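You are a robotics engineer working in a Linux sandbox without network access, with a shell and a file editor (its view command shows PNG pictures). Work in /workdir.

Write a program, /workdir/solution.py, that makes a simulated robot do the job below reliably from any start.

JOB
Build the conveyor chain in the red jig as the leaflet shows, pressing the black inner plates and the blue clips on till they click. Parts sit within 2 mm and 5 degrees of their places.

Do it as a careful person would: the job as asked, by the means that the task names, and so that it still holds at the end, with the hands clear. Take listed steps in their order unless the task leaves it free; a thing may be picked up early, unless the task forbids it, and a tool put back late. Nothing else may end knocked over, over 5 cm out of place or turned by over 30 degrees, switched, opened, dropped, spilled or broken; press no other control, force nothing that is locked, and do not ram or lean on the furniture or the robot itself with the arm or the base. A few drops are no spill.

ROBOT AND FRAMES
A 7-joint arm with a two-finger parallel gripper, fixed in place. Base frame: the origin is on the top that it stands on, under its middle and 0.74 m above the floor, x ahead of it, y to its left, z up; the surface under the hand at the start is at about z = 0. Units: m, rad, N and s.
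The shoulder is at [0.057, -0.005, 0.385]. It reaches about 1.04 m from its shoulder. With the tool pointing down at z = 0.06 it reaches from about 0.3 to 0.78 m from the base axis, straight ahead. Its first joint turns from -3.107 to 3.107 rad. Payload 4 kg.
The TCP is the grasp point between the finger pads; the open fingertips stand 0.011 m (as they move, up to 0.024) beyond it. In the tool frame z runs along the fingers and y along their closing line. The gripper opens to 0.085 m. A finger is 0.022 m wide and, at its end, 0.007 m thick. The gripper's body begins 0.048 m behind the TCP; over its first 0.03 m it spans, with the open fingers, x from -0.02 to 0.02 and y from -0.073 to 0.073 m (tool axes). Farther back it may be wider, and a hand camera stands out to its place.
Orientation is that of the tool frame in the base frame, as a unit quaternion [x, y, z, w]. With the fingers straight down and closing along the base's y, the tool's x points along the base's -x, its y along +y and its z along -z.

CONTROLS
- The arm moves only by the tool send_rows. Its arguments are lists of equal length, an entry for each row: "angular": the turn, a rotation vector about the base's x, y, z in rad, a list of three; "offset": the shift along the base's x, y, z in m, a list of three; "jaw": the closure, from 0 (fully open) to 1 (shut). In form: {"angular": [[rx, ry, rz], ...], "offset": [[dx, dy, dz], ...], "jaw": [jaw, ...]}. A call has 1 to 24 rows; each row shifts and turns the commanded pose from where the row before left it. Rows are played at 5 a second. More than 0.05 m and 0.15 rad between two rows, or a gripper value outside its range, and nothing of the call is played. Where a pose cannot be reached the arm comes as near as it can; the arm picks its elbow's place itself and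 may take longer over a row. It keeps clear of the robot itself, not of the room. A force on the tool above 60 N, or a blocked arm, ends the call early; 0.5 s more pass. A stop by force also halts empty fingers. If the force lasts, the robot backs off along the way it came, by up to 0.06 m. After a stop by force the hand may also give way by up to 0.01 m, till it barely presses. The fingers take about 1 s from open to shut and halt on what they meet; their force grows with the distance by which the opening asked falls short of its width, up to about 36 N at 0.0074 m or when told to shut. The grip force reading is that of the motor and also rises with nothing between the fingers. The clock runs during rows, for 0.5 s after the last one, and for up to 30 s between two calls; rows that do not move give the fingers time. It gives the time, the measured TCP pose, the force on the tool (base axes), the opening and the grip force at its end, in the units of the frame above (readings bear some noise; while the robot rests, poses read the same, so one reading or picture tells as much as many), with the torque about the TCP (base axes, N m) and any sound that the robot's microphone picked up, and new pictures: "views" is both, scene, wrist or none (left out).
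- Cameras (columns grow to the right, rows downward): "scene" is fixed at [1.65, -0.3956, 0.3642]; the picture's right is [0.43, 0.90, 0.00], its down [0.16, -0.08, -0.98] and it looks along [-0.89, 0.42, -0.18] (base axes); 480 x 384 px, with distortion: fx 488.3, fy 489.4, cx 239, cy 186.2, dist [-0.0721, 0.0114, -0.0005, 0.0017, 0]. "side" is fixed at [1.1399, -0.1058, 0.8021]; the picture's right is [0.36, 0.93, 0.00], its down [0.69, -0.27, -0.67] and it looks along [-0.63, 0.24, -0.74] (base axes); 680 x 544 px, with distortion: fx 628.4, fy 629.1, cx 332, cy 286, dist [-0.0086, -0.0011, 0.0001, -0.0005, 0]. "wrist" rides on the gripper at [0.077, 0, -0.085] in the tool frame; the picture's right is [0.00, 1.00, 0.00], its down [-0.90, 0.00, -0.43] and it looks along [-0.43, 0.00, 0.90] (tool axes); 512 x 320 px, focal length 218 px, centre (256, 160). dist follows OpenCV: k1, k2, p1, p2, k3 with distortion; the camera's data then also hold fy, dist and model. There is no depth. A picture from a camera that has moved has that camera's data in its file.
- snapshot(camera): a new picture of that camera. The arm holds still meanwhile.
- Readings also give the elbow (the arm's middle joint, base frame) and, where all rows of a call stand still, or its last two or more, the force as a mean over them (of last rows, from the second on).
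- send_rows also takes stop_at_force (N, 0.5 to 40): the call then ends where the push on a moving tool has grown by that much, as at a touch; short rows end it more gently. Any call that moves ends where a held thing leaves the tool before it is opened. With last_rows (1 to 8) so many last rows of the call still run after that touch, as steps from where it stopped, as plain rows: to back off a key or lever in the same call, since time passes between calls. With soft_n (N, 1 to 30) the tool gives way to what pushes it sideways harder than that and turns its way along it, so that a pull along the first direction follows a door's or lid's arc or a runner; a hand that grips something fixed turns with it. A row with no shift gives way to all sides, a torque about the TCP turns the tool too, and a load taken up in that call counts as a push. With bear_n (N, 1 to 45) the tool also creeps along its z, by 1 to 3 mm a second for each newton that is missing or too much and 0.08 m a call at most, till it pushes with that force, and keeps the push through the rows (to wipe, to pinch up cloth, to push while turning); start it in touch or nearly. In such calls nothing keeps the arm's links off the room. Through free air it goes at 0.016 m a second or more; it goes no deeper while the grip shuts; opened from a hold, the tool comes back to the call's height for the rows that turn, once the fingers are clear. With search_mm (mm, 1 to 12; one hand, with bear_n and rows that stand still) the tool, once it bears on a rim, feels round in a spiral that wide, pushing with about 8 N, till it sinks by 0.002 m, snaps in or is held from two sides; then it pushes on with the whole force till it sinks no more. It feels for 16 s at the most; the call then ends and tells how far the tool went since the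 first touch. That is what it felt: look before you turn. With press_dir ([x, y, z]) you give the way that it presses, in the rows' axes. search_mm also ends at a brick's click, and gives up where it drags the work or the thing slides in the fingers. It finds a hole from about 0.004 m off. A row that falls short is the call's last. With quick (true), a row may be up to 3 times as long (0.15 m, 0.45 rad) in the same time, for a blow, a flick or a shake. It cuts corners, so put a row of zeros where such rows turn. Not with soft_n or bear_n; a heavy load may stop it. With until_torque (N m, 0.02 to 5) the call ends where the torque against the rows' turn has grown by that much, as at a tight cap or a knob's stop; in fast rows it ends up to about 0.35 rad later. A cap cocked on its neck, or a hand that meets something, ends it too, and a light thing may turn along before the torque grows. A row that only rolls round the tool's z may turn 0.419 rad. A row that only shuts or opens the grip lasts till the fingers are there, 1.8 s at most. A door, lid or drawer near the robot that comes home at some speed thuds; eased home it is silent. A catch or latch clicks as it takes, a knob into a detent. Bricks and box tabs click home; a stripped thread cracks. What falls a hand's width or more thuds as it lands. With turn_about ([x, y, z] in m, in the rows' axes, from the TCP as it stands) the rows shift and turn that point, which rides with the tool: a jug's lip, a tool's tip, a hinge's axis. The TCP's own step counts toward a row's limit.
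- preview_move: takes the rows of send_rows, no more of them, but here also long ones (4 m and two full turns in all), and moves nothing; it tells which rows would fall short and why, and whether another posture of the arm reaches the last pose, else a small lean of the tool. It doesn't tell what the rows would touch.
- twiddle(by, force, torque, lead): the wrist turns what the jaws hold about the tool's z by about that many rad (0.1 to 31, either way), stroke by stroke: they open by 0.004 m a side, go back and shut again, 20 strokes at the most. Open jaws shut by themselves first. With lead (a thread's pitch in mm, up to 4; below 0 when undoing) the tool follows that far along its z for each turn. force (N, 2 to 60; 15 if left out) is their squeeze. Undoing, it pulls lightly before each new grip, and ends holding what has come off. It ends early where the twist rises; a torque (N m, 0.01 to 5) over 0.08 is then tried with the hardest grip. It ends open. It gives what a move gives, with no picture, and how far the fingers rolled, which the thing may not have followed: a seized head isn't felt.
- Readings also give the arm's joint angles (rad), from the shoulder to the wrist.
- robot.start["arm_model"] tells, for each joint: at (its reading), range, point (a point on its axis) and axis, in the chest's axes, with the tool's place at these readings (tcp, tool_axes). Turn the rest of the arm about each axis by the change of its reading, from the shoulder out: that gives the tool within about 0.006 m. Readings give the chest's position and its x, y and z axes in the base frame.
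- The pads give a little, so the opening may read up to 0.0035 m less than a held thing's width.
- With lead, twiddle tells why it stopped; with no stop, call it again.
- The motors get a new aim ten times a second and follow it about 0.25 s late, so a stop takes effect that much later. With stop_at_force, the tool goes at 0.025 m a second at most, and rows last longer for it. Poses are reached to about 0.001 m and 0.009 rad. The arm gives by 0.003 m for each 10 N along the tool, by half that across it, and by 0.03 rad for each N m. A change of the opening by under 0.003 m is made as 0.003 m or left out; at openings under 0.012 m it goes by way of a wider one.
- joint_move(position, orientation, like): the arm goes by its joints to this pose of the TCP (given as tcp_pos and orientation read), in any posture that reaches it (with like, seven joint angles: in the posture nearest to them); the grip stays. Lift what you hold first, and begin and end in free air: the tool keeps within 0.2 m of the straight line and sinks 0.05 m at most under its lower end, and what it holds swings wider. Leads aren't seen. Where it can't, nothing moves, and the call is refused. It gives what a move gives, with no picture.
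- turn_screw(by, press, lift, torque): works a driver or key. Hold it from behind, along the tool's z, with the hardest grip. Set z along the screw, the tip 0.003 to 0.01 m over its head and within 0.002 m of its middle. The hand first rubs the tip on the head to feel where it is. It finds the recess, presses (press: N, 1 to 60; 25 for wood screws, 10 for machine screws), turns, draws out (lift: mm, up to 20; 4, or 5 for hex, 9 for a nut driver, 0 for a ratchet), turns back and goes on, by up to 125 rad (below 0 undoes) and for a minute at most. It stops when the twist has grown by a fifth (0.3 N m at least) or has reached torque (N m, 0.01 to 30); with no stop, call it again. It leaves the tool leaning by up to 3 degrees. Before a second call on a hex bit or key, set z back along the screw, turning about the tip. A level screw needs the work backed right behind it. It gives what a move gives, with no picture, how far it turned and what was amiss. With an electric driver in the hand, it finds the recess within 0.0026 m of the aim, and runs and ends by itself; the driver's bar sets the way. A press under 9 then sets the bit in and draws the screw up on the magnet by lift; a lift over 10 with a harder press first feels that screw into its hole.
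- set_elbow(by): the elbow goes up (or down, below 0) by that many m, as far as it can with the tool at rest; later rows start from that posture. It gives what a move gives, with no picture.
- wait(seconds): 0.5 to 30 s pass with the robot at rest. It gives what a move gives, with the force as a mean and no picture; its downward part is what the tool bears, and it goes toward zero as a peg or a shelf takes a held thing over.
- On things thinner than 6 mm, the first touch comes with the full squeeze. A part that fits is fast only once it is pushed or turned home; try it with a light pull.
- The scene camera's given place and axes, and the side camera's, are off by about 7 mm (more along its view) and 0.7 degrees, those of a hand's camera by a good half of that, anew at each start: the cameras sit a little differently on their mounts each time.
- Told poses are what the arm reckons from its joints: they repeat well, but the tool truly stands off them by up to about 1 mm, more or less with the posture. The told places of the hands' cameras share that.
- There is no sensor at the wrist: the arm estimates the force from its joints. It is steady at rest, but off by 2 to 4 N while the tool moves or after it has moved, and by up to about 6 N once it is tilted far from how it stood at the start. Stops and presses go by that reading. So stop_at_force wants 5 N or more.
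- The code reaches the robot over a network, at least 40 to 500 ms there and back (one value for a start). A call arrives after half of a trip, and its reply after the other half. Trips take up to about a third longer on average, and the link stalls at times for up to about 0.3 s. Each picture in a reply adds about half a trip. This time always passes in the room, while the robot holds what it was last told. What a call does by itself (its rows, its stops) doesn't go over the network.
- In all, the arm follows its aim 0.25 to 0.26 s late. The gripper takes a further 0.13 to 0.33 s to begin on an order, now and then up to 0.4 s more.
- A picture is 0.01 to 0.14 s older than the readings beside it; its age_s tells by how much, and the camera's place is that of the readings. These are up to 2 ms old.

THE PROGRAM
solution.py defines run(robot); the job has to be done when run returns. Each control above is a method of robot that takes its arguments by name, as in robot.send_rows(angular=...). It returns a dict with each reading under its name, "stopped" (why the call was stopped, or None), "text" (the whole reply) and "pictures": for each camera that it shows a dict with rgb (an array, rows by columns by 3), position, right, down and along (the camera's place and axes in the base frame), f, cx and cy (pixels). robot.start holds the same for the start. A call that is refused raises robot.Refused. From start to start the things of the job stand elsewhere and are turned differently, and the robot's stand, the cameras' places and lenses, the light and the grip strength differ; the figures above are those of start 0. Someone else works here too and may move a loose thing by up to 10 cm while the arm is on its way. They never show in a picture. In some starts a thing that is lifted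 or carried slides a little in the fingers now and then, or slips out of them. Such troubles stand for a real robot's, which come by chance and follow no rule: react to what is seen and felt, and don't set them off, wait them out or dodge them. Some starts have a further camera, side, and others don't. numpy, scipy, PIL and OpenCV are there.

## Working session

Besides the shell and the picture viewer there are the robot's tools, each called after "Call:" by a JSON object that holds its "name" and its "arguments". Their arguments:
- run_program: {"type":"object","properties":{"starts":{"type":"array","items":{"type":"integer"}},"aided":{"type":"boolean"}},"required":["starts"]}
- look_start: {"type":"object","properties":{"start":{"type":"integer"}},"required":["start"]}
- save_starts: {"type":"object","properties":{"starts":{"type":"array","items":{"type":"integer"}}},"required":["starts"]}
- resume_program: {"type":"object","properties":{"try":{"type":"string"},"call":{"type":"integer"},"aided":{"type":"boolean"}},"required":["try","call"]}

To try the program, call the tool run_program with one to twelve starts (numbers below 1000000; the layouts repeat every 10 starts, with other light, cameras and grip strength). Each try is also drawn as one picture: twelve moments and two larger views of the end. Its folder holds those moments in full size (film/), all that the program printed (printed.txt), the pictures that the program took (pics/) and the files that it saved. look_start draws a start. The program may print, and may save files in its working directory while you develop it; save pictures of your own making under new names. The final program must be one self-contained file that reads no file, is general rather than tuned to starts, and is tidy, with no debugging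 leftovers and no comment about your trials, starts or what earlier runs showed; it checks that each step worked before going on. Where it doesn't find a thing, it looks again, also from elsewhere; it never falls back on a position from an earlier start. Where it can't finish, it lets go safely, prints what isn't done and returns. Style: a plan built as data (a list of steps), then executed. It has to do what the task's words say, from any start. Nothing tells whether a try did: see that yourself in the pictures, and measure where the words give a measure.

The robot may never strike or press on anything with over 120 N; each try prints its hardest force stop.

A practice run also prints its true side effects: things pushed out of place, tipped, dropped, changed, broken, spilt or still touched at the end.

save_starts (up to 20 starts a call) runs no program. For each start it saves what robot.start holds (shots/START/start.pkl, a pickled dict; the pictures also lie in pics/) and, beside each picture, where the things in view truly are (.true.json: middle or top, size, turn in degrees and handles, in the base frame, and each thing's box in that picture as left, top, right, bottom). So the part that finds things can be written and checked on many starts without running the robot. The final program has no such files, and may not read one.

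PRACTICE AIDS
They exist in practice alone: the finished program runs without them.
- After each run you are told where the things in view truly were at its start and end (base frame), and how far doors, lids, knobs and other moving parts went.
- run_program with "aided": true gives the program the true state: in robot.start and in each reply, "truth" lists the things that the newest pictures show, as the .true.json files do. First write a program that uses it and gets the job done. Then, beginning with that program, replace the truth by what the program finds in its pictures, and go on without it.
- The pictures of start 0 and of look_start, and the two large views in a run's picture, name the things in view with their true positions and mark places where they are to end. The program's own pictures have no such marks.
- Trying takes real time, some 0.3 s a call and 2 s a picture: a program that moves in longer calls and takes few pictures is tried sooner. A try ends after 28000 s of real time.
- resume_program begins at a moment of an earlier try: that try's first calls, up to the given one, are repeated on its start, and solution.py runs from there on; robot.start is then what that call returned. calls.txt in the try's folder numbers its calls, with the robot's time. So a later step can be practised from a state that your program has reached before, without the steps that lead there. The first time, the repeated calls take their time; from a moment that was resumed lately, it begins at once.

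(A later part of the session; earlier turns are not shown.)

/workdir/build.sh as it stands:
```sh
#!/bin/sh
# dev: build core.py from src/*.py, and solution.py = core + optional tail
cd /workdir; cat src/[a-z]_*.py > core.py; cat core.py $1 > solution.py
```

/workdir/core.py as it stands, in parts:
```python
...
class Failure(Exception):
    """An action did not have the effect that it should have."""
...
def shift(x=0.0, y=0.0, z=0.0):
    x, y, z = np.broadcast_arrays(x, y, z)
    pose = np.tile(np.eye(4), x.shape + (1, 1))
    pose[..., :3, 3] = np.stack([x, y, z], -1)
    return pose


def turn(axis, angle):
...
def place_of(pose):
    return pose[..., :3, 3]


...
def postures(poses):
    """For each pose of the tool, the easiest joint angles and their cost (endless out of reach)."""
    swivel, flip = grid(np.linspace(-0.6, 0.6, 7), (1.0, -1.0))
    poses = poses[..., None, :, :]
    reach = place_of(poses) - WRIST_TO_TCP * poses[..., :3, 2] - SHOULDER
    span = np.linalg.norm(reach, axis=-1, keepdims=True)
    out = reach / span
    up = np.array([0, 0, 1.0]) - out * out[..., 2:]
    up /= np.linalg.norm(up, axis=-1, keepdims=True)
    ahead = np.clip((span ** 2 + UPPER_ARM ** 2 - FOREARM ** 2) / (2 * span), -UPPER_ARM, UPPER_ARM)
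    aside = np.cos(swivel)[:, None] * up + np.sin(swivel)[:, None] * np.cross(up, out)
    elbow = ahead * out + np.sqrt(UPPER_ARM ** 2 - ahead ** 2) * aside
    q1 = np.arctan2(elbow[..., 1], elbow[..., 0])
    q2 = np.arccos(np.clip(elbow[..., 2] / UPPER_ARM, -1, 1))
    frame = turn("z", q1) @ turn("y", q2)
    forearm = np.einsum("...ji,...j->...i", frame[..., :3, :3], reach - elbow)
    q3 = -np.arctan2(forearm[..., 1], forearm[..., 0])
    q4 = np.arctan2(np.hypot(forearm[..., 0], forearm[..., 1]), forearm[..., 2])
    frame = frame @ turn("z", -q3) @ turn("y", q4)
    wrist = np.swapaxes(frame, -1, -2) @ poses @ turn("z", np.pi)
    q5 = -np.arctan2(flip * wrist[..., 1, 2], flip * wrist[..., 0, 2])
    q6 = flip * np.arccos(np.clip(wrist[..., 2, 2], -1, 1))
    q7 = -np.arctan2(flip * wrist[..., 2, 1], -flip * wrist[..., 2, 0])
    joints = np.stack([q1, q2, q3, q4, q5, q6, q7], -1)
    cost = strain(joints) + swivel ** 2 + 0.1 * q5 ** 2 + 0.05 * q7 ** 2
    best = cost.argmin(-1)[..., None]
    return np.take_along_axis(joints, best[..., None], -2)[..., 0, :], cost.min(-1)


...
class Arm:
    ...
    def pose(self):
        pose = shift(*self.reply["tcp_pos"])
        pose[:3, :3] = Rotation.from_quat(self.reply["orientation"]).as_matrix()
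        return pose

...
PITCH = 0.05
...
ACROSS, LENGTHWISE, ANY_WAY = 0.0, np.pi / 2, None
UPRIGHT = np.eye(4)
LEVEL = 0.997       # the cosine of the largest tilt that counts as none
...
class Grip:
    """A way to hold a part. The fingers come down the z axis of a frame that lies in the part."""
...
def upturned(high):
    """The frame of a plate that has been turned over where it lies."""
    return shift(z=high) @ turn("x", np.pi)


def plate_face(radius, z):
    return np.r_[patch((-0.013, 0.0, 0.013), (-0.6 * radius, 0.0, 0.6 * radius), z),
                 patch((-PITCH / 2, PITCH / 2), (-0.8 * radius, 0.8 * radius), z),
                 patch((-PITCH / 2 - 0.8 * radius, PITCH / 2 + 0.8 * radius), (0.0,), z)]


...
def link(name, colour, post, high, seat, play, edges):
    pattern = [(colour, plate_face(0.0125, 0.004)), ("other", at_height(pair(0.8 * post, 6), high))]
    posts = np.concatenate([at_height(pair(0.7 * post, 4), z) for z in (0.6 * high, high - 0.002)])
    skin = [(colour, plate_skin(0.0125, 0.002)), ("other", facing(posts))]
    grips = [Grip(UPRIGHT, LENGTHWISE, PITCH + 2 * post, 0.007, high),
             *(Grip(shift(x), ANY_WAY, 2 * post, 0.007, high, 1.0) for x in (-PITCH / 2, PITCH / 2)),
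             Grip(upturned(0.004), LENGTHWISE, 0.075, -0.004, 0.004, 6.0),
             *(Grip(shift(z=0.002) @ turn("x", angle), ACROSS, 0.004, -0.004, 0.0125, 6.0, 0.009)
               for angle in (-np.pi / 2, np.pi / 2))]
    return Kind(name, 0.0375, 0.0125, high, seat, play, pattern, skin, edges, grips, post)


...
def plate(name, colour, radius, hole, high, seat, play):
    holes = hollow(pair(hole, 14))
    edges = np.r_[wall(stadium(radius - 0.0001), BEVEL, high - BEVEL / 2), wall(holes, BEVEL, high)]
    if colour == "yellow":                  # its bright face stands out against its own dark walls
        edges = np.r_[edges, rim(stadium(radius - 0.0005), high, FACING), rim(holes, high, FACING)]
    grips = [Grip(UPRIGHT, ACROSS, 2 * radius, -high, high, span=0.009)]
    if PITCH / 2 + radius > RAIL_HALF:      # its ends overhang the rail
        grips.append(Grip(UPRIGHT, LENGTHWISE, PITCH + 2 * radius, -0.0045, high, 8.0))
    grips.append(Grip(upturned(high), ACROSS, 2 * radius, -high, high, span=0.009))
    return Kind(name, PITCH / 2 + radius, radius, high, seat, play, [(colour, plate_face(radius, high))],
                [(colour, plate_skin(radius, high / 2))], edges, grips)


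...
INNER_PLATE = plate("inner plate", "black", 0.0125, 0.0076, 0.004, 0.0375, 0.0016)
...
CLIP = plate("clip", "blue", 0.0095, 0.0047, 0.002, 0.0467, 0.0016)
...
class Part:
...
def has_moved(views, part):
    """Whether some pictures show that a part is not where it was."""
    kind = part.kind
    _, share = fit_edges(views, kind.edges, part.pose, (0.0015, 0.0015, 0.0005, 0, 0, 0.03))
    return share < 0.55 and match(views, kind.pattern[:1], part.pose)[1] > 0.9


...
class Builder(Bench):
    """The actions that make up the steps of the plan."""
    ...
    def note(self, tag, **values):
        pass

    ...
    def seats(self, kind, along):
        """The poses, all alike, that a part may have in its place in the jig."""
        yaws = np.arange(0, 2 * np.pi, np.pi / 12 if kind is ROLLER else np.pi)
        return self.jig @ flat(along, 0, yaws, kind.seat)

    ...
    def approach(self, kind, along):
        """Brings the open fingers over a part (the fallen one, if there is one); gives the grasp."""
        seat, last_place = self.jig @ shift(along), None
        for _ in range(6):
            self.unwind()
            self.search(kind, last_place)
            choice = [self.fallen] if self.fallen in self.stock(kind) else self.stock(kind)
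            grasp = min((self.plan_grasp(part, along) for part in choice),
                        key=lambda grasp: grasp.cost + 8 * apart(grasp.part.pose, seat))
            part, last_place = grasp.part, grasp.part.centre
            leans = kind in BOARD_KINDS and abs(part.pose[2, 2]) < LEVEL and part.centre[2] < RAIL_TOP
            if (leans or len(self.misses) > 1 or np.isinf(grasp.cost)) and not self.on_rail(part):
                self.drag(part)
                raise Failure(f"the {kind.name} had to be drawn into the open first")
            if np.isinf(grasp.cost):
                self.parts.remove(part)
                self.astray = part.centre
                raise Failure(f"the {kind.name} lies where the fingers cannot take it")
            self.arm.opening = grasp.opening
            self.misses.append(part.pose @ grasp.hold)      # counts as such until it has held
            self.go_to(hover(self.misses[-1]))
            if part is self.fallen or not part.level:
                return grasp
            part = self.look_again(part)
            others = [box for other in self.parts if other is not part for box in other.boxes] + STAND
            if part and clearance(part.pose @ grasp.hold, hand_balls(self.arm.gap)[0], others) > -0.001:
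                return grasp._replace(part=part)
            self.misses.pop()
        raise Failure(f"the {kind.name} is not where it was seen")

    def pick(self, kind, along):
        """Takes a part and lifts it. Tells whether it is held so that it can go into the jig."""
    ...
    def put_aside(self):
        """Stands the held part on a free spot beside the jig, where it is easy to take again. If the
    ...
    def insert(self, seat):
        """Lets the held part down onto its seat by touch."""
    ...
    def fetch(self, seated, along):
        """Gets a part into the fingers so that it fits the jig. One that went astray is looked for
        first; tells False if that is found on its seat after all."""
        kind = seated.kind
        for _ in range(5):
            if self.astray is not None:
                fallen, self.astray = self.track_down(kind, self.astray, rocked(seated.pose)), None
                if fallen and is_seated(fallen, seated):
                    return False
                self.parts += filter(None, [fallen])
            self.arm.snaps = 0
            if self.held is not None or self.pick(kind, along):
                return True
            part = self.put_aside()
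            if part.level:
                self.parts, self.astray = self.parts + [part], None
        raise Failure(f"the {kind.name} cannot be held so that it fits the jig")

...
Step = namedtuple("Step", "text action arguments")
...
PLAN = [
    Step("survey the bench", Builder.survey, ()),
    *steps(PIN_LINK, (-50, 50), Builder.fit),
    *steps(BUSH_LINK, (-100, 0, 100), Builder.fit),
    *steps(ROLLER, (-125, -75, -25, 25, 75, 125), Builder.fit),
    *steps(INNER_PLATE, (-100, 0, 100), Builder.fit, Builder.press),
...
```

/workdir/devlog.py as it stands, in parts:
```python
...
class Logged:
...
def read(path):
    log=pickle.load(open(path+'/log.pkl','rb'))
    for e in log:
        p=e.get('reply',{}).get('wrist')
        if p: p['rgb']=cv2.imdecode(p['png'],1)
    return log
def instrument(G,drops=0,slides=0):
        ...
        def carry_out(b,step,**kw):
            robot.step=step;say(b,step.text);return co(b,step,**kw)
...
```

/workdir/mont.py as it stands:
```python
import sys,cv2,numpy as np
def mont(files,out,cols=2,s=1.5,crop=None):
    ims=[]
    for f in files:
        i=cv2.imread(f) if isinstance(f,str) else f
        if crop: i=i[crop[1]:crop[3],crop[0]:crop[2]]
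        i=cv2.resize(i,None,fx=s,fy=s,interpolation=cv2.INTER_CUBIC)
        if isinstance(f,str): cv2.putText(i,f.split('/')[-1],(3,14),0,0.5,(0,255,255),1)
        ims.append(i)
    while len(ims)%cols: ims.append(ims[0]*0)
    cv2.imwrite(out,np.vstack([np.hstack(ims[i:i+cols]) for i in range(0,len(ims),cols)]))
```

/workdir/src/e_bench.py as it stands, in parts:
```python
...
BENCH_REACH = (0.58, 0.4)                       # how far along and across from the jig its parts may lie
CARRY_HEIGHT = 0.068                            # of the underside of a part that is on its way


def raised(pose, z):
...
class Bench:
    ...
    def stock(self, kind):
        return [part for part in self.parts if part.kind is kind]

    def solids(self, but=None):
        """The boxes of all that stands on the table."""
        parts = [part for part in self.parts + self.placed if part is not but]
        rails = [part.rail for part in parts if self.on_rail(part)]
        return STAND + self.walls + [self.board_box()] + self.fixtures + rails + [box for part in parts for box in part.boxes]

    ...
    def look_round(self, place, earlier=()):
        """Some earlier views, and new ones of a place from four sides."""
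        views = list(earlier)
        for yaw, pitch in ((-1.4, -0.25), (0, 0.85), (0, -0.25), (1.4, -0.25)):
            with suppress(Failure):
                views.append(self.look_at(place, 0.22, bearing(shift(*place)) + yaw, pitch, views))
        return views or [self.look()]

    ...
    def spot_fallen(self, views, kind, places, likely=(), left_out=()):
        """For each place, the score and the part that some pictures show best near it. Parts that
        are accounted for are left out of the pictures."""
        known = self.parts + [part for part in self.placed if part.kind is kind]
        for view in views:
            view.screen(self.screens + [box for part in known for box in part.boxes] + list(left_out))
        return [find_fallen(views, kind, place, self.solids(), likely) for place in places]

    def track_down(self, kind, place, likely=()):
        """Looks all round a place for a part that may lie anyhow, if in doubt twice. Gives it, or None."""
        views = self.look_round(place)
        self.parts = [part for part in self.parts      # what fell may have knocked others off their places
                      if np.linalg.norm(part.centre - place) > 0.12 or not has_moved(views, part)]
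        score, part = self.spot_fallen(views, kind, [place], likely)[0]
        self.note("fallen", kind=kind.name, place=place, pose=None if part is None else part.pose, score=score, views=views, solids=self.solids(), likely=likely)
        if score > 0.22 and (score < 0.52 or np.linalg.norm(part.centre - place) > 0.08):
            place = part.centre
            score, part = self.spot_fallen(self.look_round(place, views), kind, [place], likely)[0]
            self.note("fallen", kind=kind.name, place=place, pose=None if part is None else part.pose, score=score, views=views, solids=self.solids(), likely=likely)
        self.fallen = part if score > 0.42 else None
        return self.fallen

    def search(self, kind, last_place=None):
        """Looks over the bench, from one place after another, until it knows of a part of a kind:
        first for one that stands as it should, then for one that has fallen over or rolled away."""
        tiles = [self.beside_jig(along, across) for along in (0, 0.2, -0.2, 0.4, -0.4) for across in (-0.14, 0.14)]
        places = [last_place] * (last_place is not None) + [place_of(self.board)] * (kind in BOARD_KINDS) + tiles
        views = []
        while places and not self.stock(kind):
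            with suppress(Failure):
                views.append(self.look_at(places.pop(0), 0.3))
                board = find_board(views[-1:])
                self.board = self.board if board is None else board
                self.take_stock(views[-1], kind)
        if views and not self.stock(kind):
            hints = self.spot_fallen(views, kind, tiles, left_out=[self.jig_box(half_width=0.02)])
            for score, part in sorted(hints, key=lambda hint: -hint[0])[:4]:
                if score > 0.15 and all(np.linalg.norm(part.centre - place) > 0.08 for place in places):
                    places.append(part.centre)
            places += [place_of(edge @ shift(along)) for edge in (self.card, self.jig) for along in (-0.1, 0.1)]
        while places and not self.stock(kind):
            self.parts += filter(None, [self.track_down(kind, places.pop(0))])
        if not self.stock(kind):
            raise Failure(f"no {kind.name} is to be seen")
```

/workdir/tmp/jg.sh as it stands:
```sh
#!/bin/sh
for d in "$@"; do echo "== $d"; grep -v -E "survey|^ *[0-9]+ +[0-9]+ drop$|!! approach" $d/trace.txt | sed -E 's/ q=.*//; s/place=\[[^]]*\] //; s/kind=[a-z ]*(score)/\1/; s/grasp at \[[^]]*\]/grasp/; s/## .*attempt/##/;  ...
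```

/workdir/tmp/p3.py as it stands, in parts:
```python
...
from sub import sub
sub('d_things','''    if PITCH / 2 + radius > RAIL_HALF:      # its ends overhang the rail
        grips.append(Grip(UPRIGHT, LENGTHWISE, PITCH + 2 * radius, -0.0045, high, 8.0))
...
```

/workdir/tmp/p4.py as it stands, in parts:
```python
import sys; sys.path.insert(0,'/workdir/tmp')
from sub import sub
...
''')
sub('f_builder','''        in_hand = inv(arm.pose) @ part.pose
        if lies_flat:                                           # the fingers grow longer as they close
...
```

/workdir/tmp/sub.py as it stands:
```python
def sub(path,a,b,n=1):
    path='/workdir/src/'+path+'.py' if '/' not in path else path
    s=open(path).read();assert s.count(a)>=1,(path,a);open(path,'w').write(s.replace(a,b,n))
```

```bash
cd /workdir && python tmp/calls.py runs/033_start3 356 369 | cut -c1-200; sed -n '/^340/,/^391/p' runs/033_start3/trace.txt | cut -c1-160; cat > tmp/p5.py <<'EOF'
import sys; sys.path.insert(0,'/workdir/tmp')
from sub import sub
s=open('/workdir/src/e_bench.py').read()
a=s.index('    def track_down(');b=s.index('    def search(')
s=s[:a]+'''    def look_for(self, kind, place, likely):
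        """Looks all round a place for a part that may lie anyhow, if in doubt twice. Gives a score and the part."""
        views = self.look_round(place)
        self.parts = [part for part in self.parts      # what fell may have knocked others off their places
                      if np.linalg.norm(part.centre - place) > 0.12 or not has_moved(views, part)]
        score, part = self.spot_fallen(views, kind, [place], likely)[0]
        self.note("fallen", kind=kind.name, place=place, pose=None if part is None else part.pose, score=score, views=views, solids=self.solids(), likely=likely)
        if score > 0.22 and (score < 0.52 or np.linalg.norm(part.centre - place) > 0.08):
            place = part.centre
            score, part = self.spot_fallen(self.look_round(place, views), kind, [place], likely)[0]
            self.note("fallen", kind=kind.name, place=place, pose=None if part is None else part.pose, score=score, views=views, solids=self.solids(), likely=likely)
        return score, part

    def track_down(self, kind, places, likely=(), least=CLEAR_SCORE):
        """Looks for a part at one place after another. Gives the first clear find, or else the best
        one over a least score, or None."""
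        self.fallen = None
        for place in places:
            score, part = self.look_for(kind, place, likely)
            if score > least:
                self.fallen, least = part, score
            if score > CLEAR_SCORE:
                break
        return self.fallen

'''+s[b:]
open('/workdir/src/e_bench.py','w').write(s)
sub('e_bench','''        while places and not self.stock(kind):
            self.parts += filter(None, [self.track_down(kind, places.pop(0))])
''','''            self.parts += filter(None, [self.track_down(kind, places, least=0.28)])
''')
sub('e_bench','''# of the underside of a part that is on its way
''','''# of the underside of a part that is on its way
CLEAR_SCORE = 0.42                              # a fallen part that scores less may be a shadow
''')
sub('f_builder','self.track_down(kind, self.astray, rocked','self.track_down(kind, [self.astray], rocked')
sub('f_builder','and abs(part.pose[2, 2]) < LEVEL and','and 0.15 < abs(part.pose[2, 2]) < LEVEL and')
sub('d_things','''    grips = [Grip(UPRIGHT, ACROSS, 2 * radius, -high, high, span=0.009)]
''','''    grips = [Grip(frame, ACROSS, 2 * radius, -high, high, span=0.009) for frame in (UPRIGHT, upturned(high))]
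    grips += [Grip(frame, LENGTHWISE, PITCH + 2 * radius, -0.006, 0.0, 8.0) for frame in on_edge(high)]
''')
sub('d_things','''    grips.append(Grip(upturned(high), ACROSS, 2 * radius, -high, high, span=0.009))
''','')
sub('d_things','''             *(Grip(shift(z=0.002) @ turn("x", angle), ACROSS, 0.004, -0.004, 0.0125, 6.0, 0.009)
               for angle in (-np.pi / 2, np.pi / 2))]''','''             *(Grip(frame, ACROSS, 0.004, -0.004, 0.0125, 6.0, 0.009) for frame in on_edge(0.004))]''')
sub('d_things','''def plate_face(''','''def on_edge(high):
    """The frames of a plate that stands on one long edge or on the other."""
    return shift(z=high / 2) @ turn("x", np.array([-np.pi / 2, np.pi / 2]))


def plate_face(''')
EOF
python tmp/p5.py; sed -n '/def search/,$p' src/e_bench.py
```

```text
356 send_rows rows 7 d [ 0.051 -0.007 -0.001] {} t 827.7 [0.2262, 0.3878, 0.0908] F [0.3, -2.6, -2.4] gap 0.0189 29.5 q    
357 send_rows rows 7 d [ 0.051 -0.007 -0.001] {} t 829.8 [0.2772, 0.3812, 0.0899] F [2.3, -0.7, 0.3] gap 0.0189 29.6 q    
358 joint_move rows 0 d [0 0 0] {'position': [0.2774728428245242, 0.3810613059465285, 0.08981434470574484], 'orientation': [0.9726161593383049, 0.23241545099846136, 0.0008871526332888526, 0.0002787317
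359 joint_move rows 0 d [0 0 0] {'position': [0.2774728428245242, 0.3810613059465285, 0.08981434470574484], 'orientation': [0.9726161593383049, 0.23241545099846136, 0.0008871526332888526, 0.0002787317
360 send_rows rows 7 d [ 0.042 -0.006 -0.001] {} t 835.0 [0.319, 0.3746, 0.0893] F [0.0, -0.7, -1.5] gap 0.0189 28.8 q    
361 send_rows rows 23 d [-0.     0.    -0.076] {'stop_at_force': 8.0} t 840.2 [0.3191, 0.3754, 0.0241] F [1.4, -0.3, -1.4] gap 0.0189 29.4 q  stopped in row 23: the force on the tool changed by as muc
362 send_rows rows 3 d [0. 0. 0.] {} t 841.9 [0.3191, 0.3753, 0.0241] F [1.5, -0.3, -2.0] gap 0.0285 0.1 q    
363 send_rows rows 8 d [0.    0.    0.069] {} t 844.3 [0.3187, 0.3756, 0.0933] F [0.2, -0.4, 1.0] gap 0.0285 0.0 q    
364 send_rows rows 7 d [-0.04  -0.    -0.007] {} t 846.8 [0.2784, 0.3748, 0.0859] F [-1.8, 0.9, -2.0] gap 0.0374 0.0 q    
365 send_rows rows 6 d [-0.03  -0.    -0.005] {} t 852.1 [0.2479, 0.3745, 0.081] F [-2.5, 1.7, -0.3] gap 0.0374 0.0 q    
366 send_rows rows 4 d [ 0.028  0.    -0.027] {} t 853.6 [0.2759, 0.3749, 0.0541] F [-0.7, 1.2, 1.0] gap 0.0374 0.0 q    
367 send_rows rows 17 d [ 0.032  0.    -0.037] {'stop_at_force': 8.0} t 857.7 [0.2802, 0.3748, 0.0491] F [-1.4, 0.6, -0.8] gap 0.0374 0.0 q    
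368 send_rows rows 3 d [-0. -0.  0.] {} t 859.7 [0.2802, 0.3748, 0.0491] F [-1.4, 0.7, -0.8] gap 0.0104 0.1 q    
369 send_rows rows 9 d [0.    0.    0.076] {} t 862.2 [0.2797, 0.3745, 0.1257] F [-1.5, -0.1, -0.7] gap 0.0104 0.0 q    
340   791    placed d=[-0.6, -1.1, 1.0, 0.0, 0.0, -0.8] score=0.55 ok=True pins=True
340   791 flip
340   791  ## FLIP
349   811  grasp at [0.061, 0.412, 0.018] cost 0.6 grip 0 pitch 0.0 direct 1 q=[1.4, 0.8, -0.3, 2.0, 0.4, 0.4, 1.0] ideal=[1.4, 0.8, -0.3, 2.0, 0.5, 0.5, 0.9]
363   844  put aside
365   852  grasp at [0.319, 0.375, 0.002] cost 50.2 grip 1 pitch -0.8 direct 0 q=[1.8, 1.0, 0.2, 2.1, 1.3, 0.6, -3.0] ideal=[1.5, 1.0, -0.2, 2.1, -1.6, -1.0, 0.
368   860  ## flip, attempt 1: the fingers did not close on the clip
379   883 fit the clip at -50 mm
391   910    fallen kind=clip place=[-80.0, 140.0, 0.9] score=0.90 at=[-82.0, 140.8, -0.1] tilt=0.00 true=0.3mm,0
    def search(self, kind, last_place=None):
        """Looks over the bench, from one place after another, until it knows of a part of a kind:
        first for one that stands as it should, then for one that has fallen over or rolled away."""
        tiles = [self.beside_jig(along, across) for along in (0, 0.2, -0.2, 0.4, -0.4) for across in (-0.14, 0.14)]
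        places = [last_place] * (last_place is not None) + [place_of(self.board)] * (kind in BOARD_KINDS) + tiles
        views = []
        while places and not self.stock(kind):
            with suppress(Failure):
                views.append(self.look_at(places.pop(0), 0.3))
                board = find_board(views[-1:])
                self.board = self.board if board is None else board
                self.take_stock(views[-1], kind)
        if views and not self.stock(kind):
            hints = self.spot_fallen(views, kind, tiles, left_out=[self.jig_box(half_width=0.02)])
            for score, part in sorted(hints, key=lambda hint: -hint[0])[:4]:
                if score > 0.15 and all(np.linalg.norm(part.centre - place) > 0.08 for place in places):
                    places.append(part.centre)
            places += [place_of(edge @ shift(along)) for edge in (self.card, self.jig) for along in (-0.1, 0.1)]
            self.parts += filter(None, [self.track_down(kind, places, least=0.28)])
        if not self.stock(kind):
            raise Failure(f"no {kind.name} is to be seen")
```

```bash
cd /workdir && python - <<'EOF'
from dev import *
L=[e for e in read('runs/033_start3') if 'reply' in e]
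for i in (365,366,367,369,370): print(i,L[i]['name'],L[i]['reply']['joint angles'],L[i]['reply']['text'][:600].replace('\n',' | '),'\n')
EOF
```

```text
365 send_rows [1.84, 1.018, 0.246, 2.077, 1.311, 0.609, -2.99] t: 852.1 | tcp_pos: [0.2479, 0.3745, 0.081] | orientation: [0.921, 0.0, 0.39, -0.001] | ft_force: [-2.5, 1.7, -0.3] | mean force: [-2.32, 1.85, -0.22] | torque: [-0.15, -0.5, -0.23] | finger_gap: 0.0374 | gripper_force: 0.0 | joint angles: [1.84, 1.018, 0.246, 2.077, 1.311, 0.609, -2.99] | elbow: [-0.0301, 0.347, 0.605] | joints allow a turn about the tool's z of: [0.0, -6.109] | chest position: [0.0, 0.0001, 0.385] | chest axes: [[1.0, 0.0, 0.0], [0.0, 1.0, 0.0], [0.0, 0.0, 1.0]] 

366 send_rows [1.862, 1.114, 0.375, 2.061, 1.393, 0.468, -3.067] t: 853.6 | tcp_pos: [0.2759, 0.3749, 0.0541] | orientation: [0.921, 0.001, 0.39, -0.001] | ft_force: [-0.7, 1.2, 1.0] | mean force: [-0.47, 1.31, 0.46] | torque: [-0.06, -0.18, 0.08] | finger_gap: 0.0374 | gripper_force: 0.0 | joint angles: [1.862, 1.114, 0.375, 2.061, 1.393, 0.468, -3.067] | elbow: [-0.0429, 0.3639, 0.5687] | joints allow a turn about the tool's z of: [0.0, -6.109] | chest position: [0.0, 0.0001, 0.385] | chest axes: [[1.0, 0.0, 0.0], [0.0, 1.0, 0.0], [0.0, 0.0, 1.0]] 

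367 send_rows [1.895, 1.143, 0.436, 2.058, 1.382, 0.407, -3.068] t: 857.7 | tcp_pos: [0.2802, 0.3748, 0.0491] | orientation: [0.921, 0.001, 0.39, -0.001] | ft_force: [-1.4, 0.6, -0.8] | torque: [-0.05, -0.45, 0.1] | finger_gap: 0.0374 | gripper_force: 0.0 | joint angles: [1.895, 1.143, 0.436, 2.058, 1.382, 0.407, -3.068] | elbow: [-0.0568, 0.366, 0.557] | joints allow a turn about the tool's z of: [0.0, -6.109] | chest position: [0.0, 0.0001, 0.385] | chest axes: [[1.0, 0.0, 0.0], [0.0, 1.0, 0.0], [0.0, 0.0, 1.0]] 

369 send_rows [1.855, 0.915, 0.393, 2.114, 1.248, 0.52, -2.812] t: 862.2 | tcp_pos: [0.2797, 0.3745, 0.1257] | orientation: [0.921, 0.0, 0.39, -0.001] | ft_force: [-1.5, -0.1, -0.7] | torque: [0.03, -0.41, 0.0] | finger_gap: 0.0104 | gripper_force: 0.0 | joint angles: [1.855, 0.915, 0.393, 2.114, 1.248, 0.52, -2.812] | elbow: [-0.0291, 0.323, 0.6389] | joints allow a turn about the tool's z of: [0.175, -5.934] | chest position: [0.0, 0.0001, 0.385] | chest axes: [[1.0, 0.0, 0.0], [0.0, 1.0, 0.0], [0.0, 0.0, 1.0]] 

370 send_rows [1.616, 0.461, 0.405, 2.325, 1.414, 0.375, -2.412] t: 864.4 | tcp_pos: [0.3167, 0.3261, 0.2238] | orientation: [0.945, 0.098, 0.311, -0.033] | ft_force: [-2.8, 2.2, 0.7] | mean force: [-2.35, 1.92, 0.91] | torque: [-0.25, -0.46, -0.32] | finger_gap: 0.0104 | gripper_force: 0.0 | joint angles: [1.616, 0.461, 0.405, 2.325, 1.414, 0.375, -2.412] | elbow: [0.057, 0.1889, 0.761] | joints allow a turn about the tool's z of: [0.698, -5.411] | chest position: [0.0, 0.0001, 0.385] | chest axes: [[1.0, 0.0, 0.0], [0.0, 1.0, 0.0], [0.0, 0.0, 1.0]] 
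```

```bash
cd /workdir && cat > tmp/p6.py <<'EOF'
import sys; sys.path.insert(0,'/workdir/tmp')
from sub import sub
sub('b_arm','''/ length ** 2) @ start
        return bool''','''/ length ** 2) @ start
        elif np.linalg.norm(place_of(self.pose) - place_of(pose)) > 0.01:
            self.aim = self.pose
            raise Failure("the arm fell short of its aim")
        return bool''')
EOF
python tmp/p6.py; cat > tail_flip2.py <<'EOF'


# ---- dev tail: flips plates again and again, and gets them back
__import__('sys').path.insert(0,'/workdir')
import devlog,time
def _get(b,kind,along):
    b.fetch(Part(kind,b.seats(kind,along)[0]),along)
    b.last=b.put_aside();b.astray=None
def _flip(b,kind,along):
    part,b.last=b.last,None
    if part is None: return
    b.fallen=Part(kind,part.pose@upturned(kind.high));b.parts.append(b.fallen);b.pick(kind,along);b.put_aside()
def run(robot):
    b=Builder(robot)
    if not carry_out(b,PLAN[0]): return
    for kind,n in ((CLIP,7),(INNER_PLATE,3)):
        for i in range(n):
            if not carry_out(b,Step('get %s %d'%(kind.name,i),_get,(kind,.05))): print('LOST');break
            if i<n-1: carry_out(b,Step('flip',_flip,(kind,.05)))
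            else: b.parts.append(b.last)
ATTEMPTS=5
run=devlog.instrument(globals())
EOF
./build.sh tail_flip2.py
```

```text
(no output)
```

Call:
{"name": "run_program", "arguments": {"starts": [2,5,7,8], "aided": true}}

```text
start 2: the program ran to its end; ended at 930 s after 349 calls; force stops 0; side effects: none; picture: runs/034_start2/film.png
truly, at the start (base frame, m): pin link middle [0.818, 0.119, 0.02], turned 171.0 degrees; outer plate middle [0.088, 0.246, 0.02], turned -11.0 degrees; pin link middle [0.503, 0.402, 0.02], turned 117.0 degrees; outer plate middle [0.109, 0.354, 0.02], turned -11.0 degrees; bush link middle [0.852, 0.275, 0.012], turned -147.0 degrees; bush link middle [0.718, 0.215, 0.012], turned 29.0 degrees; bush link middle [0.698, 0.307, 0.012], turned 51.0 degrees; nylon roller middle [0.531, 0.169, 0.008], turned 13.0 degrees; nylon roller middle [0.339, 0.096, 0.008], turned 134.0 degrees; nylon roller middle [0.496, 0.313, 0.008], turned -98.0 degrees; nylon roller middle [0.576, 0.084, 0.008], turned 100.0 degrees; nylon roller middle [0.466, 0.055, 0.008], turned 55.0 degrees; nylon roller middle [0.703, 0.055, 0.008], turned 96.0 degrees; push-on clip middle [0.098, 0.3, 0.019], turned -11.0 degrees; push-on clip middle [0.119, 0.408, 0.019], turned -11.0 degrees; inner plate middle [0.192, 0.226, 0.02], turned -11.0 degrees
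truly, at the end (base frame, m): pin link middle [0.818, 0.119, 0.02], turned 171.0 degrees; outer plate middle [0.088, 0.246, 0.02], turned -11.0 degrees; pin link middle [0.503, 0.402, 0.02], turned 117.0 degrees; outer plate middle [0.109, 0.354, 0.02], turned -11.0 degrees; bush link middle [0.852, 0.275, 0.012], turned -147.0 degrees; bush link middle [0.718, 0.215, 0.012], turned 29.0 degrees; bush link middle [0.698, 0.307, 0.012], turned 51.0 degrees; nylon roller middle [0.531, 0.169, 0.008], turned 13.0 degrees; nylon roller middle [0.339, 0.096, 0.008], turned 134.0 degrees; nylon roller middle [0.496, 0.313, 0.008], turned -98.0 degrees; nylon roller middle [0.576, 0.084, 0.008], turned 100.0 degrees; nylon roller middle [0.466, 0.055, 0.008], turned 55.0 degrees; nylon roller middle [0.703, 0.055, 0.008], turned 96.0 degrees; push-on clip middle [0.098, 0.3, 0.019], turned -11.0 degrees; push-on clip middle [0.37, 0.376, 0.001], turned 47.0 degrees; inner plate middle [0.192, 0.226, 0.02], turned -11.0 degrees
real time 925 s, calls 358

start 5: the program ran to its end; ended at 807 s after 285 calls; force stops 0; side effects: none; picture: runs/034_start5/film.png
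truly, at the start (base frame, m): pin link middle [0.709, -0.293, 0.02], turned -67.0 degrees; outer plate middle [0.263, 0.111, 0.02], turned -45.0 degrees; pin link middle [0.645, -0.503, 0.02], turned -112.0 degrees; outer plate middle [0.34, 0.189, 0.02], turned -45.0 degrees; bush link middle [0.803, -0.193, 0.012], turned -75.0 degrees; bush link middle [0.393, -0.23, 0.012], turned -116.0 degrees; bush link middle [0.62, -0.342, 0.012], turned -90.0 degrees; nylon roller middle [0.455, 0.307, 0.008], turned -85.0 degrees; nylon roller middle [0.625, -0.158, 0.008], turned -62.0 degrees; nylon roller middle [0.447, 0.031, 0.008], turned -104.0 degrees; nylon roller middle [0.332, -0.196, 0.008], turned 44.0 degrees; nylon roller middle [0.505, -0.017, 0.008], turned -82.0 degrees; nylon roller middle [0.522, -0.093, 0.008], turned -111.0 degrees; push-on clip middle [0.301, 0.15, 0.019], turned -45.0 degrees; push-on clip middle [0.379, 0.228, 0.019], turned -45.0 degrees; inner plate middle [0.338, 0.036, 0.02], turned -45.0 degrees
truly, at the end (base frame, m): pin link middle [0.709, -0.293, 0.02], turned -67.0 degrees; outer plate middle [0.263, 0.111, 0.02], turned -45.0 degrees; pin link middle [0.645, -0.503, 0.02], turned -112.0 degrees; outer plate middle [0.34, 0.189, 0.02], turned -45.0 degrees; bush link middle [0.803, -0.193, 0.012], turned -75.0 degrees; bush link middle [0.393, -0.23, 0.012], turned -116.0 degrees; bush link middle [0.62, -0.342, 0.012], turned -90.0 degrees; nylon roller middle [0.455, 0.307, 0.008], turned -85.0 degrees; nylon roller middle [0.625, -0.158, 0.008], turned -62.0 degrees; nylon roller middle [0.447, 0.031, 0.008], turned -104.0 degrees; nylon roller middle [0.332, -0.196, 0.008], turned 44.0 degrees; nylon roller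 middle [0.505, -0.017, 0.008], turned -82.0 degrees; nylon roller middle [0.522, -0.093, 0.008], turned -111.0 degrees; push-on clip middle [0.301, 0.15, 0.019], turned -45.0 degrees; push-on clip middle [0.5, -0.366, 0.001], turned 135.0 degrees; inner plate middle [0.663, -0.201, 0.013], turned -135.0 degrees
real time 856 s, calls 295

start 7: the program ran to its end; ended at 741 s after 276 calls; force stops 0; side effects: none; picture: runs/034_start7/film.png
truly, at the start (base frame, m): pin link middle [0.759, 0.258, 0.02], turned 46.0 degrees; outer plate middle [0.148, 0.244, 0.02], turned -19.0 degrees; pin link middle [0.847, 0.387, 0.02], turned 58.0 degrees; outer plate middle [0.184, 0.348, 0.02], turned -19.0 degrees; bush link middle [0.628, 0.313, 0.012], turned -176.0 degrees; bush link middle [0.729, 0.067, 0.012], turned -72.0 degrees; bush link middle [0.524, 0.035, 0.012], turned -103.0 degrees; nylon roller middle [0.445, 0.348, 0.008], turned 123.0 degrees; nylon roller middle [0.533, 0.444, 0.008], turned 51.0 degrees; nylon roller middle [0.533, 0.311, 0.008], turned -139.0 degrees; nylon roller middle [0.355, 0.125, 0.008], turned 12.0 degrees; nylon roller middle [0.668, 0.435, 0.008], turned -20.0 degrees; nylon roller middle [0.539, 0.136, 0.008], turned 120.0 degrees; push-on clip middle [0.166, 0.296, 0.019], turned -19.0 degrees; push-on clip middle [0.203, 0.4, 0.019], turned -19.0 degrees; inner plate middle [0.248, 0.209, 0.02], turned -19.0 degrees
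truly, at the end (base frame, m): 
real time 781 s, calls 286

start 8: the program ran to its end; ended at 790 s after 332 calls; force stops 0; side effects: none; picture: runs/034_start8/film.png
truly, at the start (base frame, m): pin link middle [0.763, 0.265, 0.02], turned 55.0 degrees; outer plate middle [-0.004, 0.234, 0.02], turned -2.0 degrees; pin link middle [0.649, 0.213, 0.02], turned 89.0 degrees; outer plate middle [-0.001, 0.344, 0.02], turned -2.0 degrees; bush link middle [0.4, 0.159, 0.012], turned -32.0 degrees; bush link middle [0.657, 0.357, 0.012], turned -98.0 degrees; bush link middle [0.447, 0.353, 0.012], turned 160.0 degrees; nylon roller middle [0.204, 0.438, 0.008], turned 52.0 degrees; nylon roller middle [0.234, 0.331, 0.008], turned -52.0 degrees; nylon roller middle [0.287, 0.092, 0.008], turned -83.0 degrees; nylon roller middle [0.13, 0.064, 0.008], turned -101.0 degrees; nylon roller middle [0.565, 0.315, 0.008], turned -62.0 degrees; nylon roller middle [0.471, 0.023, 0.008], turned -165.0 degrees; push-on clip middle [-0.003, 0.289, 0.019], turned -2.0 degrees; push-on clip middle [0.001, 0.399, 0.019], turned -2.0 degrees; inner plate middle [0.101, 0.23, 0.02], turned -2.0 degrees
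truly, at the end (base frame, m): pin link middle [0.763, 0.265, 0.02], turned 55.0 degrees; outer plate middle [-0.004, 0.234, 0.02], turned -2.0 degrees; pin link middle [0.649, 0.213, 0.02], turned 89.0 degrees; outer plate middle [-0.001, 0.344, 0.02], turned -2.0 degrees; bush link middle [0.4, 0.159, 0.012], turned -32.0 degrees; bush link middle [0.657, 0.357, 0.012], turned -98.0 degrees; bush link middle [0.447, 0.353, 0.012], turned 160.0 degrees; nylon roller middle [0.204, 0.438, 0.008], turned 52.0 degrees; nylon roller middle [0.234, 0.331, 0.008], turned -52.0 degrees; nylon roller middle [0.287, 0.092, 0.008], turned -83.0 degrees; nylon roller middle [0.13, 0.064, 0.008], turned -101.0 degrees; nylon roller middle [0.565, 0.315, 0.008], turned -62.0 degrees; nylon roller middle [0.471, 0.023, 0.008], turned -165.0 degrees; push-on clip middle [-0.003, 0.289, 0.019], turned -2.0 degrees; push-on clip middle [0.551, 0.096, 0.001], turned 134.0 degrees; inner plate middle [0.101, 0.23, 0.02], turned -2.0 degrees
real time 829 s, calls 339
```

```bash
cd /workdir && for s in 2 5 7 8; do echo == $s; grep -E "##|fallen|DRAG|grip [234]|get" runs/034_start$s/trace.txt | sed -E 's/ q=.*//;s/place=\[[^]]*\] //;s/grasp at \[[^]]*\]//;s/; the commanded.*//;s/ +/ /g;s/fallen kind=//' | cut -c1-120 | awk '{printf "%s | ", $0} END{print ""}' | sed 's/| [0-9]* [0-9]* get/\nget/g' | cut -c1-700; done
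```

```text
== 2
 27 58 get clip 0 |  61 140 get clip 1 |  75 169 clip score=0.85 at=[-104.3, 133.8, -0.1] tilt=0.00 |  96 231 get clip 2 | 105 253 clip score=0.86 at=[-98.5, 158.1, -0.1] tilt=0.00 true=0.7mm,180 
get clip 3 | 151 364 clip score=0.88 at=[-98.6, 157.8, -0.1] tilt=0.00 true=0.3mm,180 
get clip 4 | 181 448 clip score=0.89 at=[-100.1, 164.2, -0.1] tilt=0.00 true=6.8mm,180 
get clip 5 | 210 545 clip score=0.88 at=[-102.9, 163.9, -0.1] tilt=0.00 true=0.4mm,180 
get clip 6 | 250 660 clip score=0.87 at=[-103.1, 165.8, -0.1] tilt=0.00 true=0.7mm,180 
get inner plate 0 
get inner plate 1 | 298 780 inner plate score=0.86 at=[180.6, 55.3, -0.1] tilt=0.00 
get inner plate 2 | 325 858 inner plate score=0.35 at=[246.1, 141.5, 13.1] tilt=88.09 | 336 893 inner plate score=0.20 at=[247.4, 140.7, 21.9] tilt=89.78 | 
== 5
 35 77 get clip 0 |  54 136 get clip 1 |  62 154 clip score=0.89 at=[150.7, -123.5, -0.1] tilt=0.00 true=1.0mm,0 |  80 211 get clip 2 |  88 229 clip score=0.85 at=[159.3, -172.3, -0.1] tilt=0.00 true=1.2mm,180 
get clip 3 | 117 311 clip score=0.84 at=[158.0, -176.7, -0.1] tilt=0.00 true=1.1mm,0 
get clip 4 | 143 387 clip score=0.86 at=[161.6, -174.3, -0.1] tilt=0.00 true=0.4mm,180 
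get clip 5 | 172 469 clip score=0.85 at=[156.4, -177.1, -0.1] tilt=0.00 true=1.1mm,0 
get clip 6 | 198 544 clip score=0.86 at=[160.0, -175.5, -0.1] tilt=0.00 true=0.6mm,180 
get inner plate 0 
get inner plate 1 | 243 678 inner plate score=0.18 at=[162.3, 99.1, 19.8] tilt=81.58 true=8.1mm,90 
get inner plate 2 | 275 774 inner plate score=0.17 at=[159.1, 90.3, 20.4] tilt=88.18 true=7.6mm,90 | 
== 7
 27 59 get clip 0 |  54 128 get clip 1 |  62 146 clip score=0.89 at=[112.2, -174.7, -0.0] tilt=0.00 true=0.1mm,0 |  81 204 get clip 2 |  89 221 clip score=0.90 at=[117.3, -178.2, -0.0] tilt=0.00 true=0.4mm,180 
get clip 3 | 116 296 clip score=0.89 at=[120.3, -176.2, -0.0] tilt=0.00 true=0.6mm,0 
get clip 4 | 143 372 clip score=0.91 at=[115.5, -171.0, -0.0] tilt=0.00 true=0.7mm,180 
get clip 5 | 173 451 clip score=0.89 at=[121.9, -175.7, -0.0] tilt=0.00 true=0.3mm,0 
get clip 6 | 200 526 clip score=0.91 at=[123.7, -178.3, -0.0] tilt=0.00 true=0.7mm,180 
get inner plate 0 
get inner plate 1 | 240 637 inner plate score=0.91 at=[-40.2, -177.6, -0.0] tilt=0.00 
get inner plate 2 | 267 713 inner plate score=0.90 at=[-42.5, -178.1, -0.0] tilt=0.00 | 
== 8
 42 78 get clip 0 |  82 167 get clip 1 |  90 184 clip score=0.86 at=[204.3, -177.0, -0.1] tilt=0.00 true=0.5mm,180 
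get clip 2 | 116 258 clip score=0.87 at=[203.3, -176.7, -0.1] tilt=0.00 true=0.7mm,0 
get clip 3 | 143 333 clip score=0.88 at=[191.8, -174.5, -0.1] tilt=0.00 true=0.4mm,0 
get clip 4 | 169 407 clip score=0.89 at=[200.8, -173.2, -0.1] tilt=0.00 true=0.1mm,180 
get clip 5 | 196 481 clip score=0.88 at=[198.4, -171.8, -0.1] tilt=0.00 true=0.7mm,0 
get clip 6 | 222 554 clip score=0.88 at=[203.3, -174.0, -0.1] tilt=0.00 true=0.5mm,180 
get inner plate 0 | 259 644 ## flip, attempt 1: the arm fell short of its aim 
get inner plate 1 | 298 717 ## flip, attempt 1: the fingers did not close on the inner plate 
get inner plate 2 | 319 757 inner plate score=0.86 at=[-78.3, 142.9, -0.1] tilt=0.00 | 
```

```bash
cd /workdir && sed -n '/^def match/,$p' src/c_vision.py; cat tmp/sf.py; ./build.sh tail_flip2.py; python tmp/sf.py 034_start5:243 034_start2:325
```

```text
def match(views, pattern, poses):
    """How well a pattern of (colour, points) is met at each pose, and how much of it is in sight."""
    score, sight = 1.0, 1.0
    for colour, points in pattern:
        found, seen = 0.0, 0.0
        for view in views:
            pixels = view.pixels(carry(np.float32(inv(view.pose) @ poses), np.float32(points)))
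            clear = sample(view.clear, pixels)
            found = found + (sample(view.colours[colour], pixels) * clear).mean(-1)
            seen = seen + clear.mean(-1)
        score, sight = score * found / (seen + 0.02), np.minimum(sight, seen)
    return score, sight


def best_match(views, pattern, poses, step, rounds=3):
    """The best of some level poses, improved in ever finer steps (m, rad), and its score."""
    if not len(poses):
        return None, 0.0
    for scale in 0.5 ** np.arange(rounds + 1):
        score, sight = match(views, pattern, poses)
        score = score * ramp(sight, 0.3, 0.7)
        best = poses[score.argmax()]
        around = (-1, -0.5, 0, 0.5, 1)
        x, y, yaw = grid(around, around, around)
        poses = best @ flat(x * step[0] * scale, y * step[0] * scale, yaw * step[1] * scale)
    return best, score.max()


def likeness(views, skin, hull, poses):
    """How well a body explains the pictures at each pose, whichever way up that has it.

    skin has, for each colour, rows of a point and its normal (zero: shows from all sides). Just
    outside of the hull's points, the first colour is expected to end.
    """
    found, seen, around = 0.0, 0.0, 0.0
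    directions = circle(1.0, count=16)[:, :2]
    for view in views:
        frames = np.float32(inv(view.pose) @ poses)
        depth = np.linalg.norm(place_of(frames), axis=1, keepdims=True)
        to_eye = -np.einsum("nij,ni->nj", frames[:, :3, :3], place_of(frames)) / depth
        for colour, rows in skin:
            pixels = view.pixels(carry(frames, np.float32(rows[:, :3])))
            facing = np.where(rows[:, 3:].any(1), ramp(to_eye @ rows[:, 3:].T, 0.1, 0.6), 1.0)
            weight = facing * sample(view.clear, pixels)
            found = found + (weight * sample(view.colours[colour], pixels)).sum(1)
            seen = seen + (0.9 * weight + 0.1 * facing).sum(1)
        pixels = view.pixels(carry(frames, np.float32(hull)))
        pixels = np.take_along_axis(pixels, (pixels @ directions.T).argmax(1)[..., None], 1)
        pixels = pixels + directions * 0.0015 * view.focal / depth[..., None]
        around = around + sample(view.colours[skin[0][0]] * view.clear, pixels).mean(1) / len(views)
    return (found / seen) ** 2 * (1 - around)


def distinct(poses, scores, count):
    """The best poses that differ in their places or in their upward axes."""
    poses = poses[np.argsort(-scores)]
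    marks = np.c_[place_of(poses) / 0.015, poses[:, :3, 2]].round() + 0.0
    return poses[np.sort(np.unique(marks, axis=0, return_index=True)[1])[:count]]


def climb(merit, poses, spread, rounds=10):
    """Improves each of some poses by ever smaller random steps."""
    random = np.random.default_rng(0)
    for scale in np.geomspace(1, 0.15, rounds):
        steps = random.normal(size=(30, 6)) * spread * scale
        tries = poses[:, None] @ np.array([np.eye(4)] + [nudge(step) for step in steps])
        scores = merit(tries.reshape(-1, 4, 4)).reshape(len(poses), -1)
        poses = tries[np.arange(len(poses)), scores.argmax(1)]
    return poses


def spots(view, colour, z, spacing):
    """Poses on the table, about a spacing apart, over which a picture has a colour at a height."""
    rows, columns = np.nonzero(view.colours[colour] * view.clear > 0.5)
    points = view.on_level(np.c_[columns, rows], z)
    points = points[np.linalg.norm(points - view.eye, axis=1) < 2.2 * view.eye[2]]
    cells = np.unique(np.round(points[:, 0] / spacing) + 1j * np.round(points[:, 1] / spacing))
    return shift(cells.real * spacing, cells.imag * spacing)


def edge_offsets(image, pixels, normals, window):
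    """How far along its normal the nearest clear edge lies from each pixel, and its strength."""
    steps = np.arange(-2 * window - 1, 2 * window + 1.1, 0.5)
    across = pixels[:, None] + steps[:, None] * normals[:, None]
    along = normals[:, None, ::-1] * (1, -1)
    profile = np.atleast_3d(np.mean([sample(image, across + k * along) for k in (-0.8, 0, 0.8)], axis=0))
    slope = np.linalg.norm(profile[:, 3:] + profile[:, 2:-1] - profile[:, 1:-2] - profile[:, :-3], axis=2) / 2
    steps = steps[2:-3] + 0.25
    left, middle, right = slope[:, :-2], slope[:, 1:-1], slope[:, 2:]
    merit = ((middle >= left) & (middle > right)) * np.sqrt(middle) * np.exp(-0.5 * (steps / window) ** 2)
    at = np.arange(len(pixels)), merit.argmax(1)
    between = 0.25 * (left[at] - right[at]) / np.minimum(left[at] - 2 * middle[at] + right[at], -1e-6)
    return steps[at[1]] + np.clip(between, -0.5, 0.5), middle[at] * (merit[at] > 0)


def edge_misses(view, edges, poses, window, colour):
    """For each point of a model that shows at poses[0]: how far it lies from an edge of the picture,
    how far the other poses take it that way, and how clear that edge is."""
    frames, normals = inv(view.pose) @ poses, np.c_[edges[:, 3:5], np.zeros(len(edges))]
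    to_eye = place_of(inv(frames[0])) - edges[:, :3]
    pixels = view.pixels(carry(frames, edges[:, :3]))
    ahead = view.pixels(carry(frames[0], edges[:, :3] + 1e-4 * np.cross((0, 0, 1), normals)))
    shown = ((to_eye * normals).sum(1) * to_eye[:, 2] * edges[:, 5] >= 0) & (sample(view.clear, pixels[0]) > 0.99)
    pixels, across = pixels[:, shown], (ahead - pixels[0])[shown, ::-1] * (1, -1)
    across /= np.linalg.norm(across, axis=1, keepdims=True) + 1e-12
    miss, strength = edge_offsets(view.image if colour is None else view.colours[colour], pixels[0], across, window)
    return miss, ((pixels[1:] - pixels[0]) * across).sum(2).T, ramp(strength, 0.03, 0.15)


def fit_model(views, edges, model, state, windows, colour=None):
    """Fits a thing's edges to some pictures, or to the patches of one colour in them.

    edges has a row (x, y, z, normal x, normal y, when it shows) for each point of a rim. The model
    gives the thing's pose for each view from a state, whose entries are expected within 1 of zero.
    Returns the fitted state and the share of the points that lie on an edge.
    """
    for window in windows:
        poses = np.array([model(state + 0.01 * step) for step in np.eye(len(state) + 1, len(state), -1)])
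        misses = [edge_misses(view, edges, poses[:, i], window, colour) for i, view in enumerate(views)]
        miss, moves, trust = map(np.concatenate, zip(*misses))
        if len(miss) < 8:
            return 0 * state, 0.0
        slopes, change = moves / 0.01, 0 * state
        for slack in (2.0, 1.0, 0.6, 0.4, 0.4):
            weight = trust / (1 + ((slopes @ change - miss) / (slack * window)) ** 2) / (0.8 * window) ** 2
            change = np.linalg.solve(slopes.T @ (weight[:, None] * slopes) + np.eye(len(state)),
                                     slopes.T @ (weight * miss) - state)
        state = state + change
    on_edge = (np.abs(slopes @ change - miss) < 0.8) * trust
    return state, on_edge.sum() / (len(on_edge) + 5 * len(views))


def fit_edges(views, edges, pose, spread, windows=(3, 2, 1.5, 1, 1)):
    """Fits a pose that is expected to be right within a spread (three shifts, three turns).
    Returns it and the share of the points that lie on an edge."""
    state, share = fit_model(views, edges, lambda x: [pose @ nudge(x * spread)] * len(views), np.zeros(6), windows)
    return pose @ nudge(state * spread), share
"usage: sf.py RUN:call ... : the last 4 views of a 'fallen' note with the fitted pose (magenta) and the true centre (red)"
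import sys;sys.path.insert(0,'/workdir')
from dev import *
ims=[];RR={}
for a in sys.argv[1:]:
    d,c=a.split(':');R=RR[d]=RR.get(d) or Run('runs/'+d);n=[n for n in R.notes if n['call']==int(c) and n['tag']=='fallen'][0];K=KIND[n['kind']];P=Part(K,n['pose'] if n['pose'] is not None else shift(*n['place']));tt=[]
    V=[R.view(i) for i in [p for p in R.pics if p<=int(c)][-4:]]
    for v in V:
        im=bgr(v,3);dots(v,im,P.pose,K.edges,(255,0,255),3,1)
        T=sorted([t for t in v.truth if NAME.get(t['name']) is K],key=lambda t:np.linalg.norm(t['centre']-P.centre))[:1]
        for t in T: dots(v,im,np.eye(4),np.array([t['centre']]),(0,0,255),3,3);tt.append((t['centre'],t.get('tilt')))
        c0=np.int32(3*v.pixels(carry(inv(v.pose),P.centre[None]))[0]);x,y=np.clip(c0-170,0,(1536-340,960-340));ims.append(label(im[y:y+340,x:x+340].copy(),'%s:%d'%(d[4:],v.call)))
    ims+=[ims[0]*0]*(-len(ims)%4);print(a,'fit',P.centre,'true',tt[:1],tt[-1:])
mont(ims,'tmp/a.png',4,1)
034_start5:243 fit [ 0.668 -0.194  0.02 ] true [([0.666, -0.197, 0.013], 90)] [([0.666, -0.197, 0.013], 90)]
034_start2:325 fit [0.696 0.38  0.013] true [([0.192, 0.226, 0.02], 0)] [([0.192, 0.226, 0.02], 0)]
```

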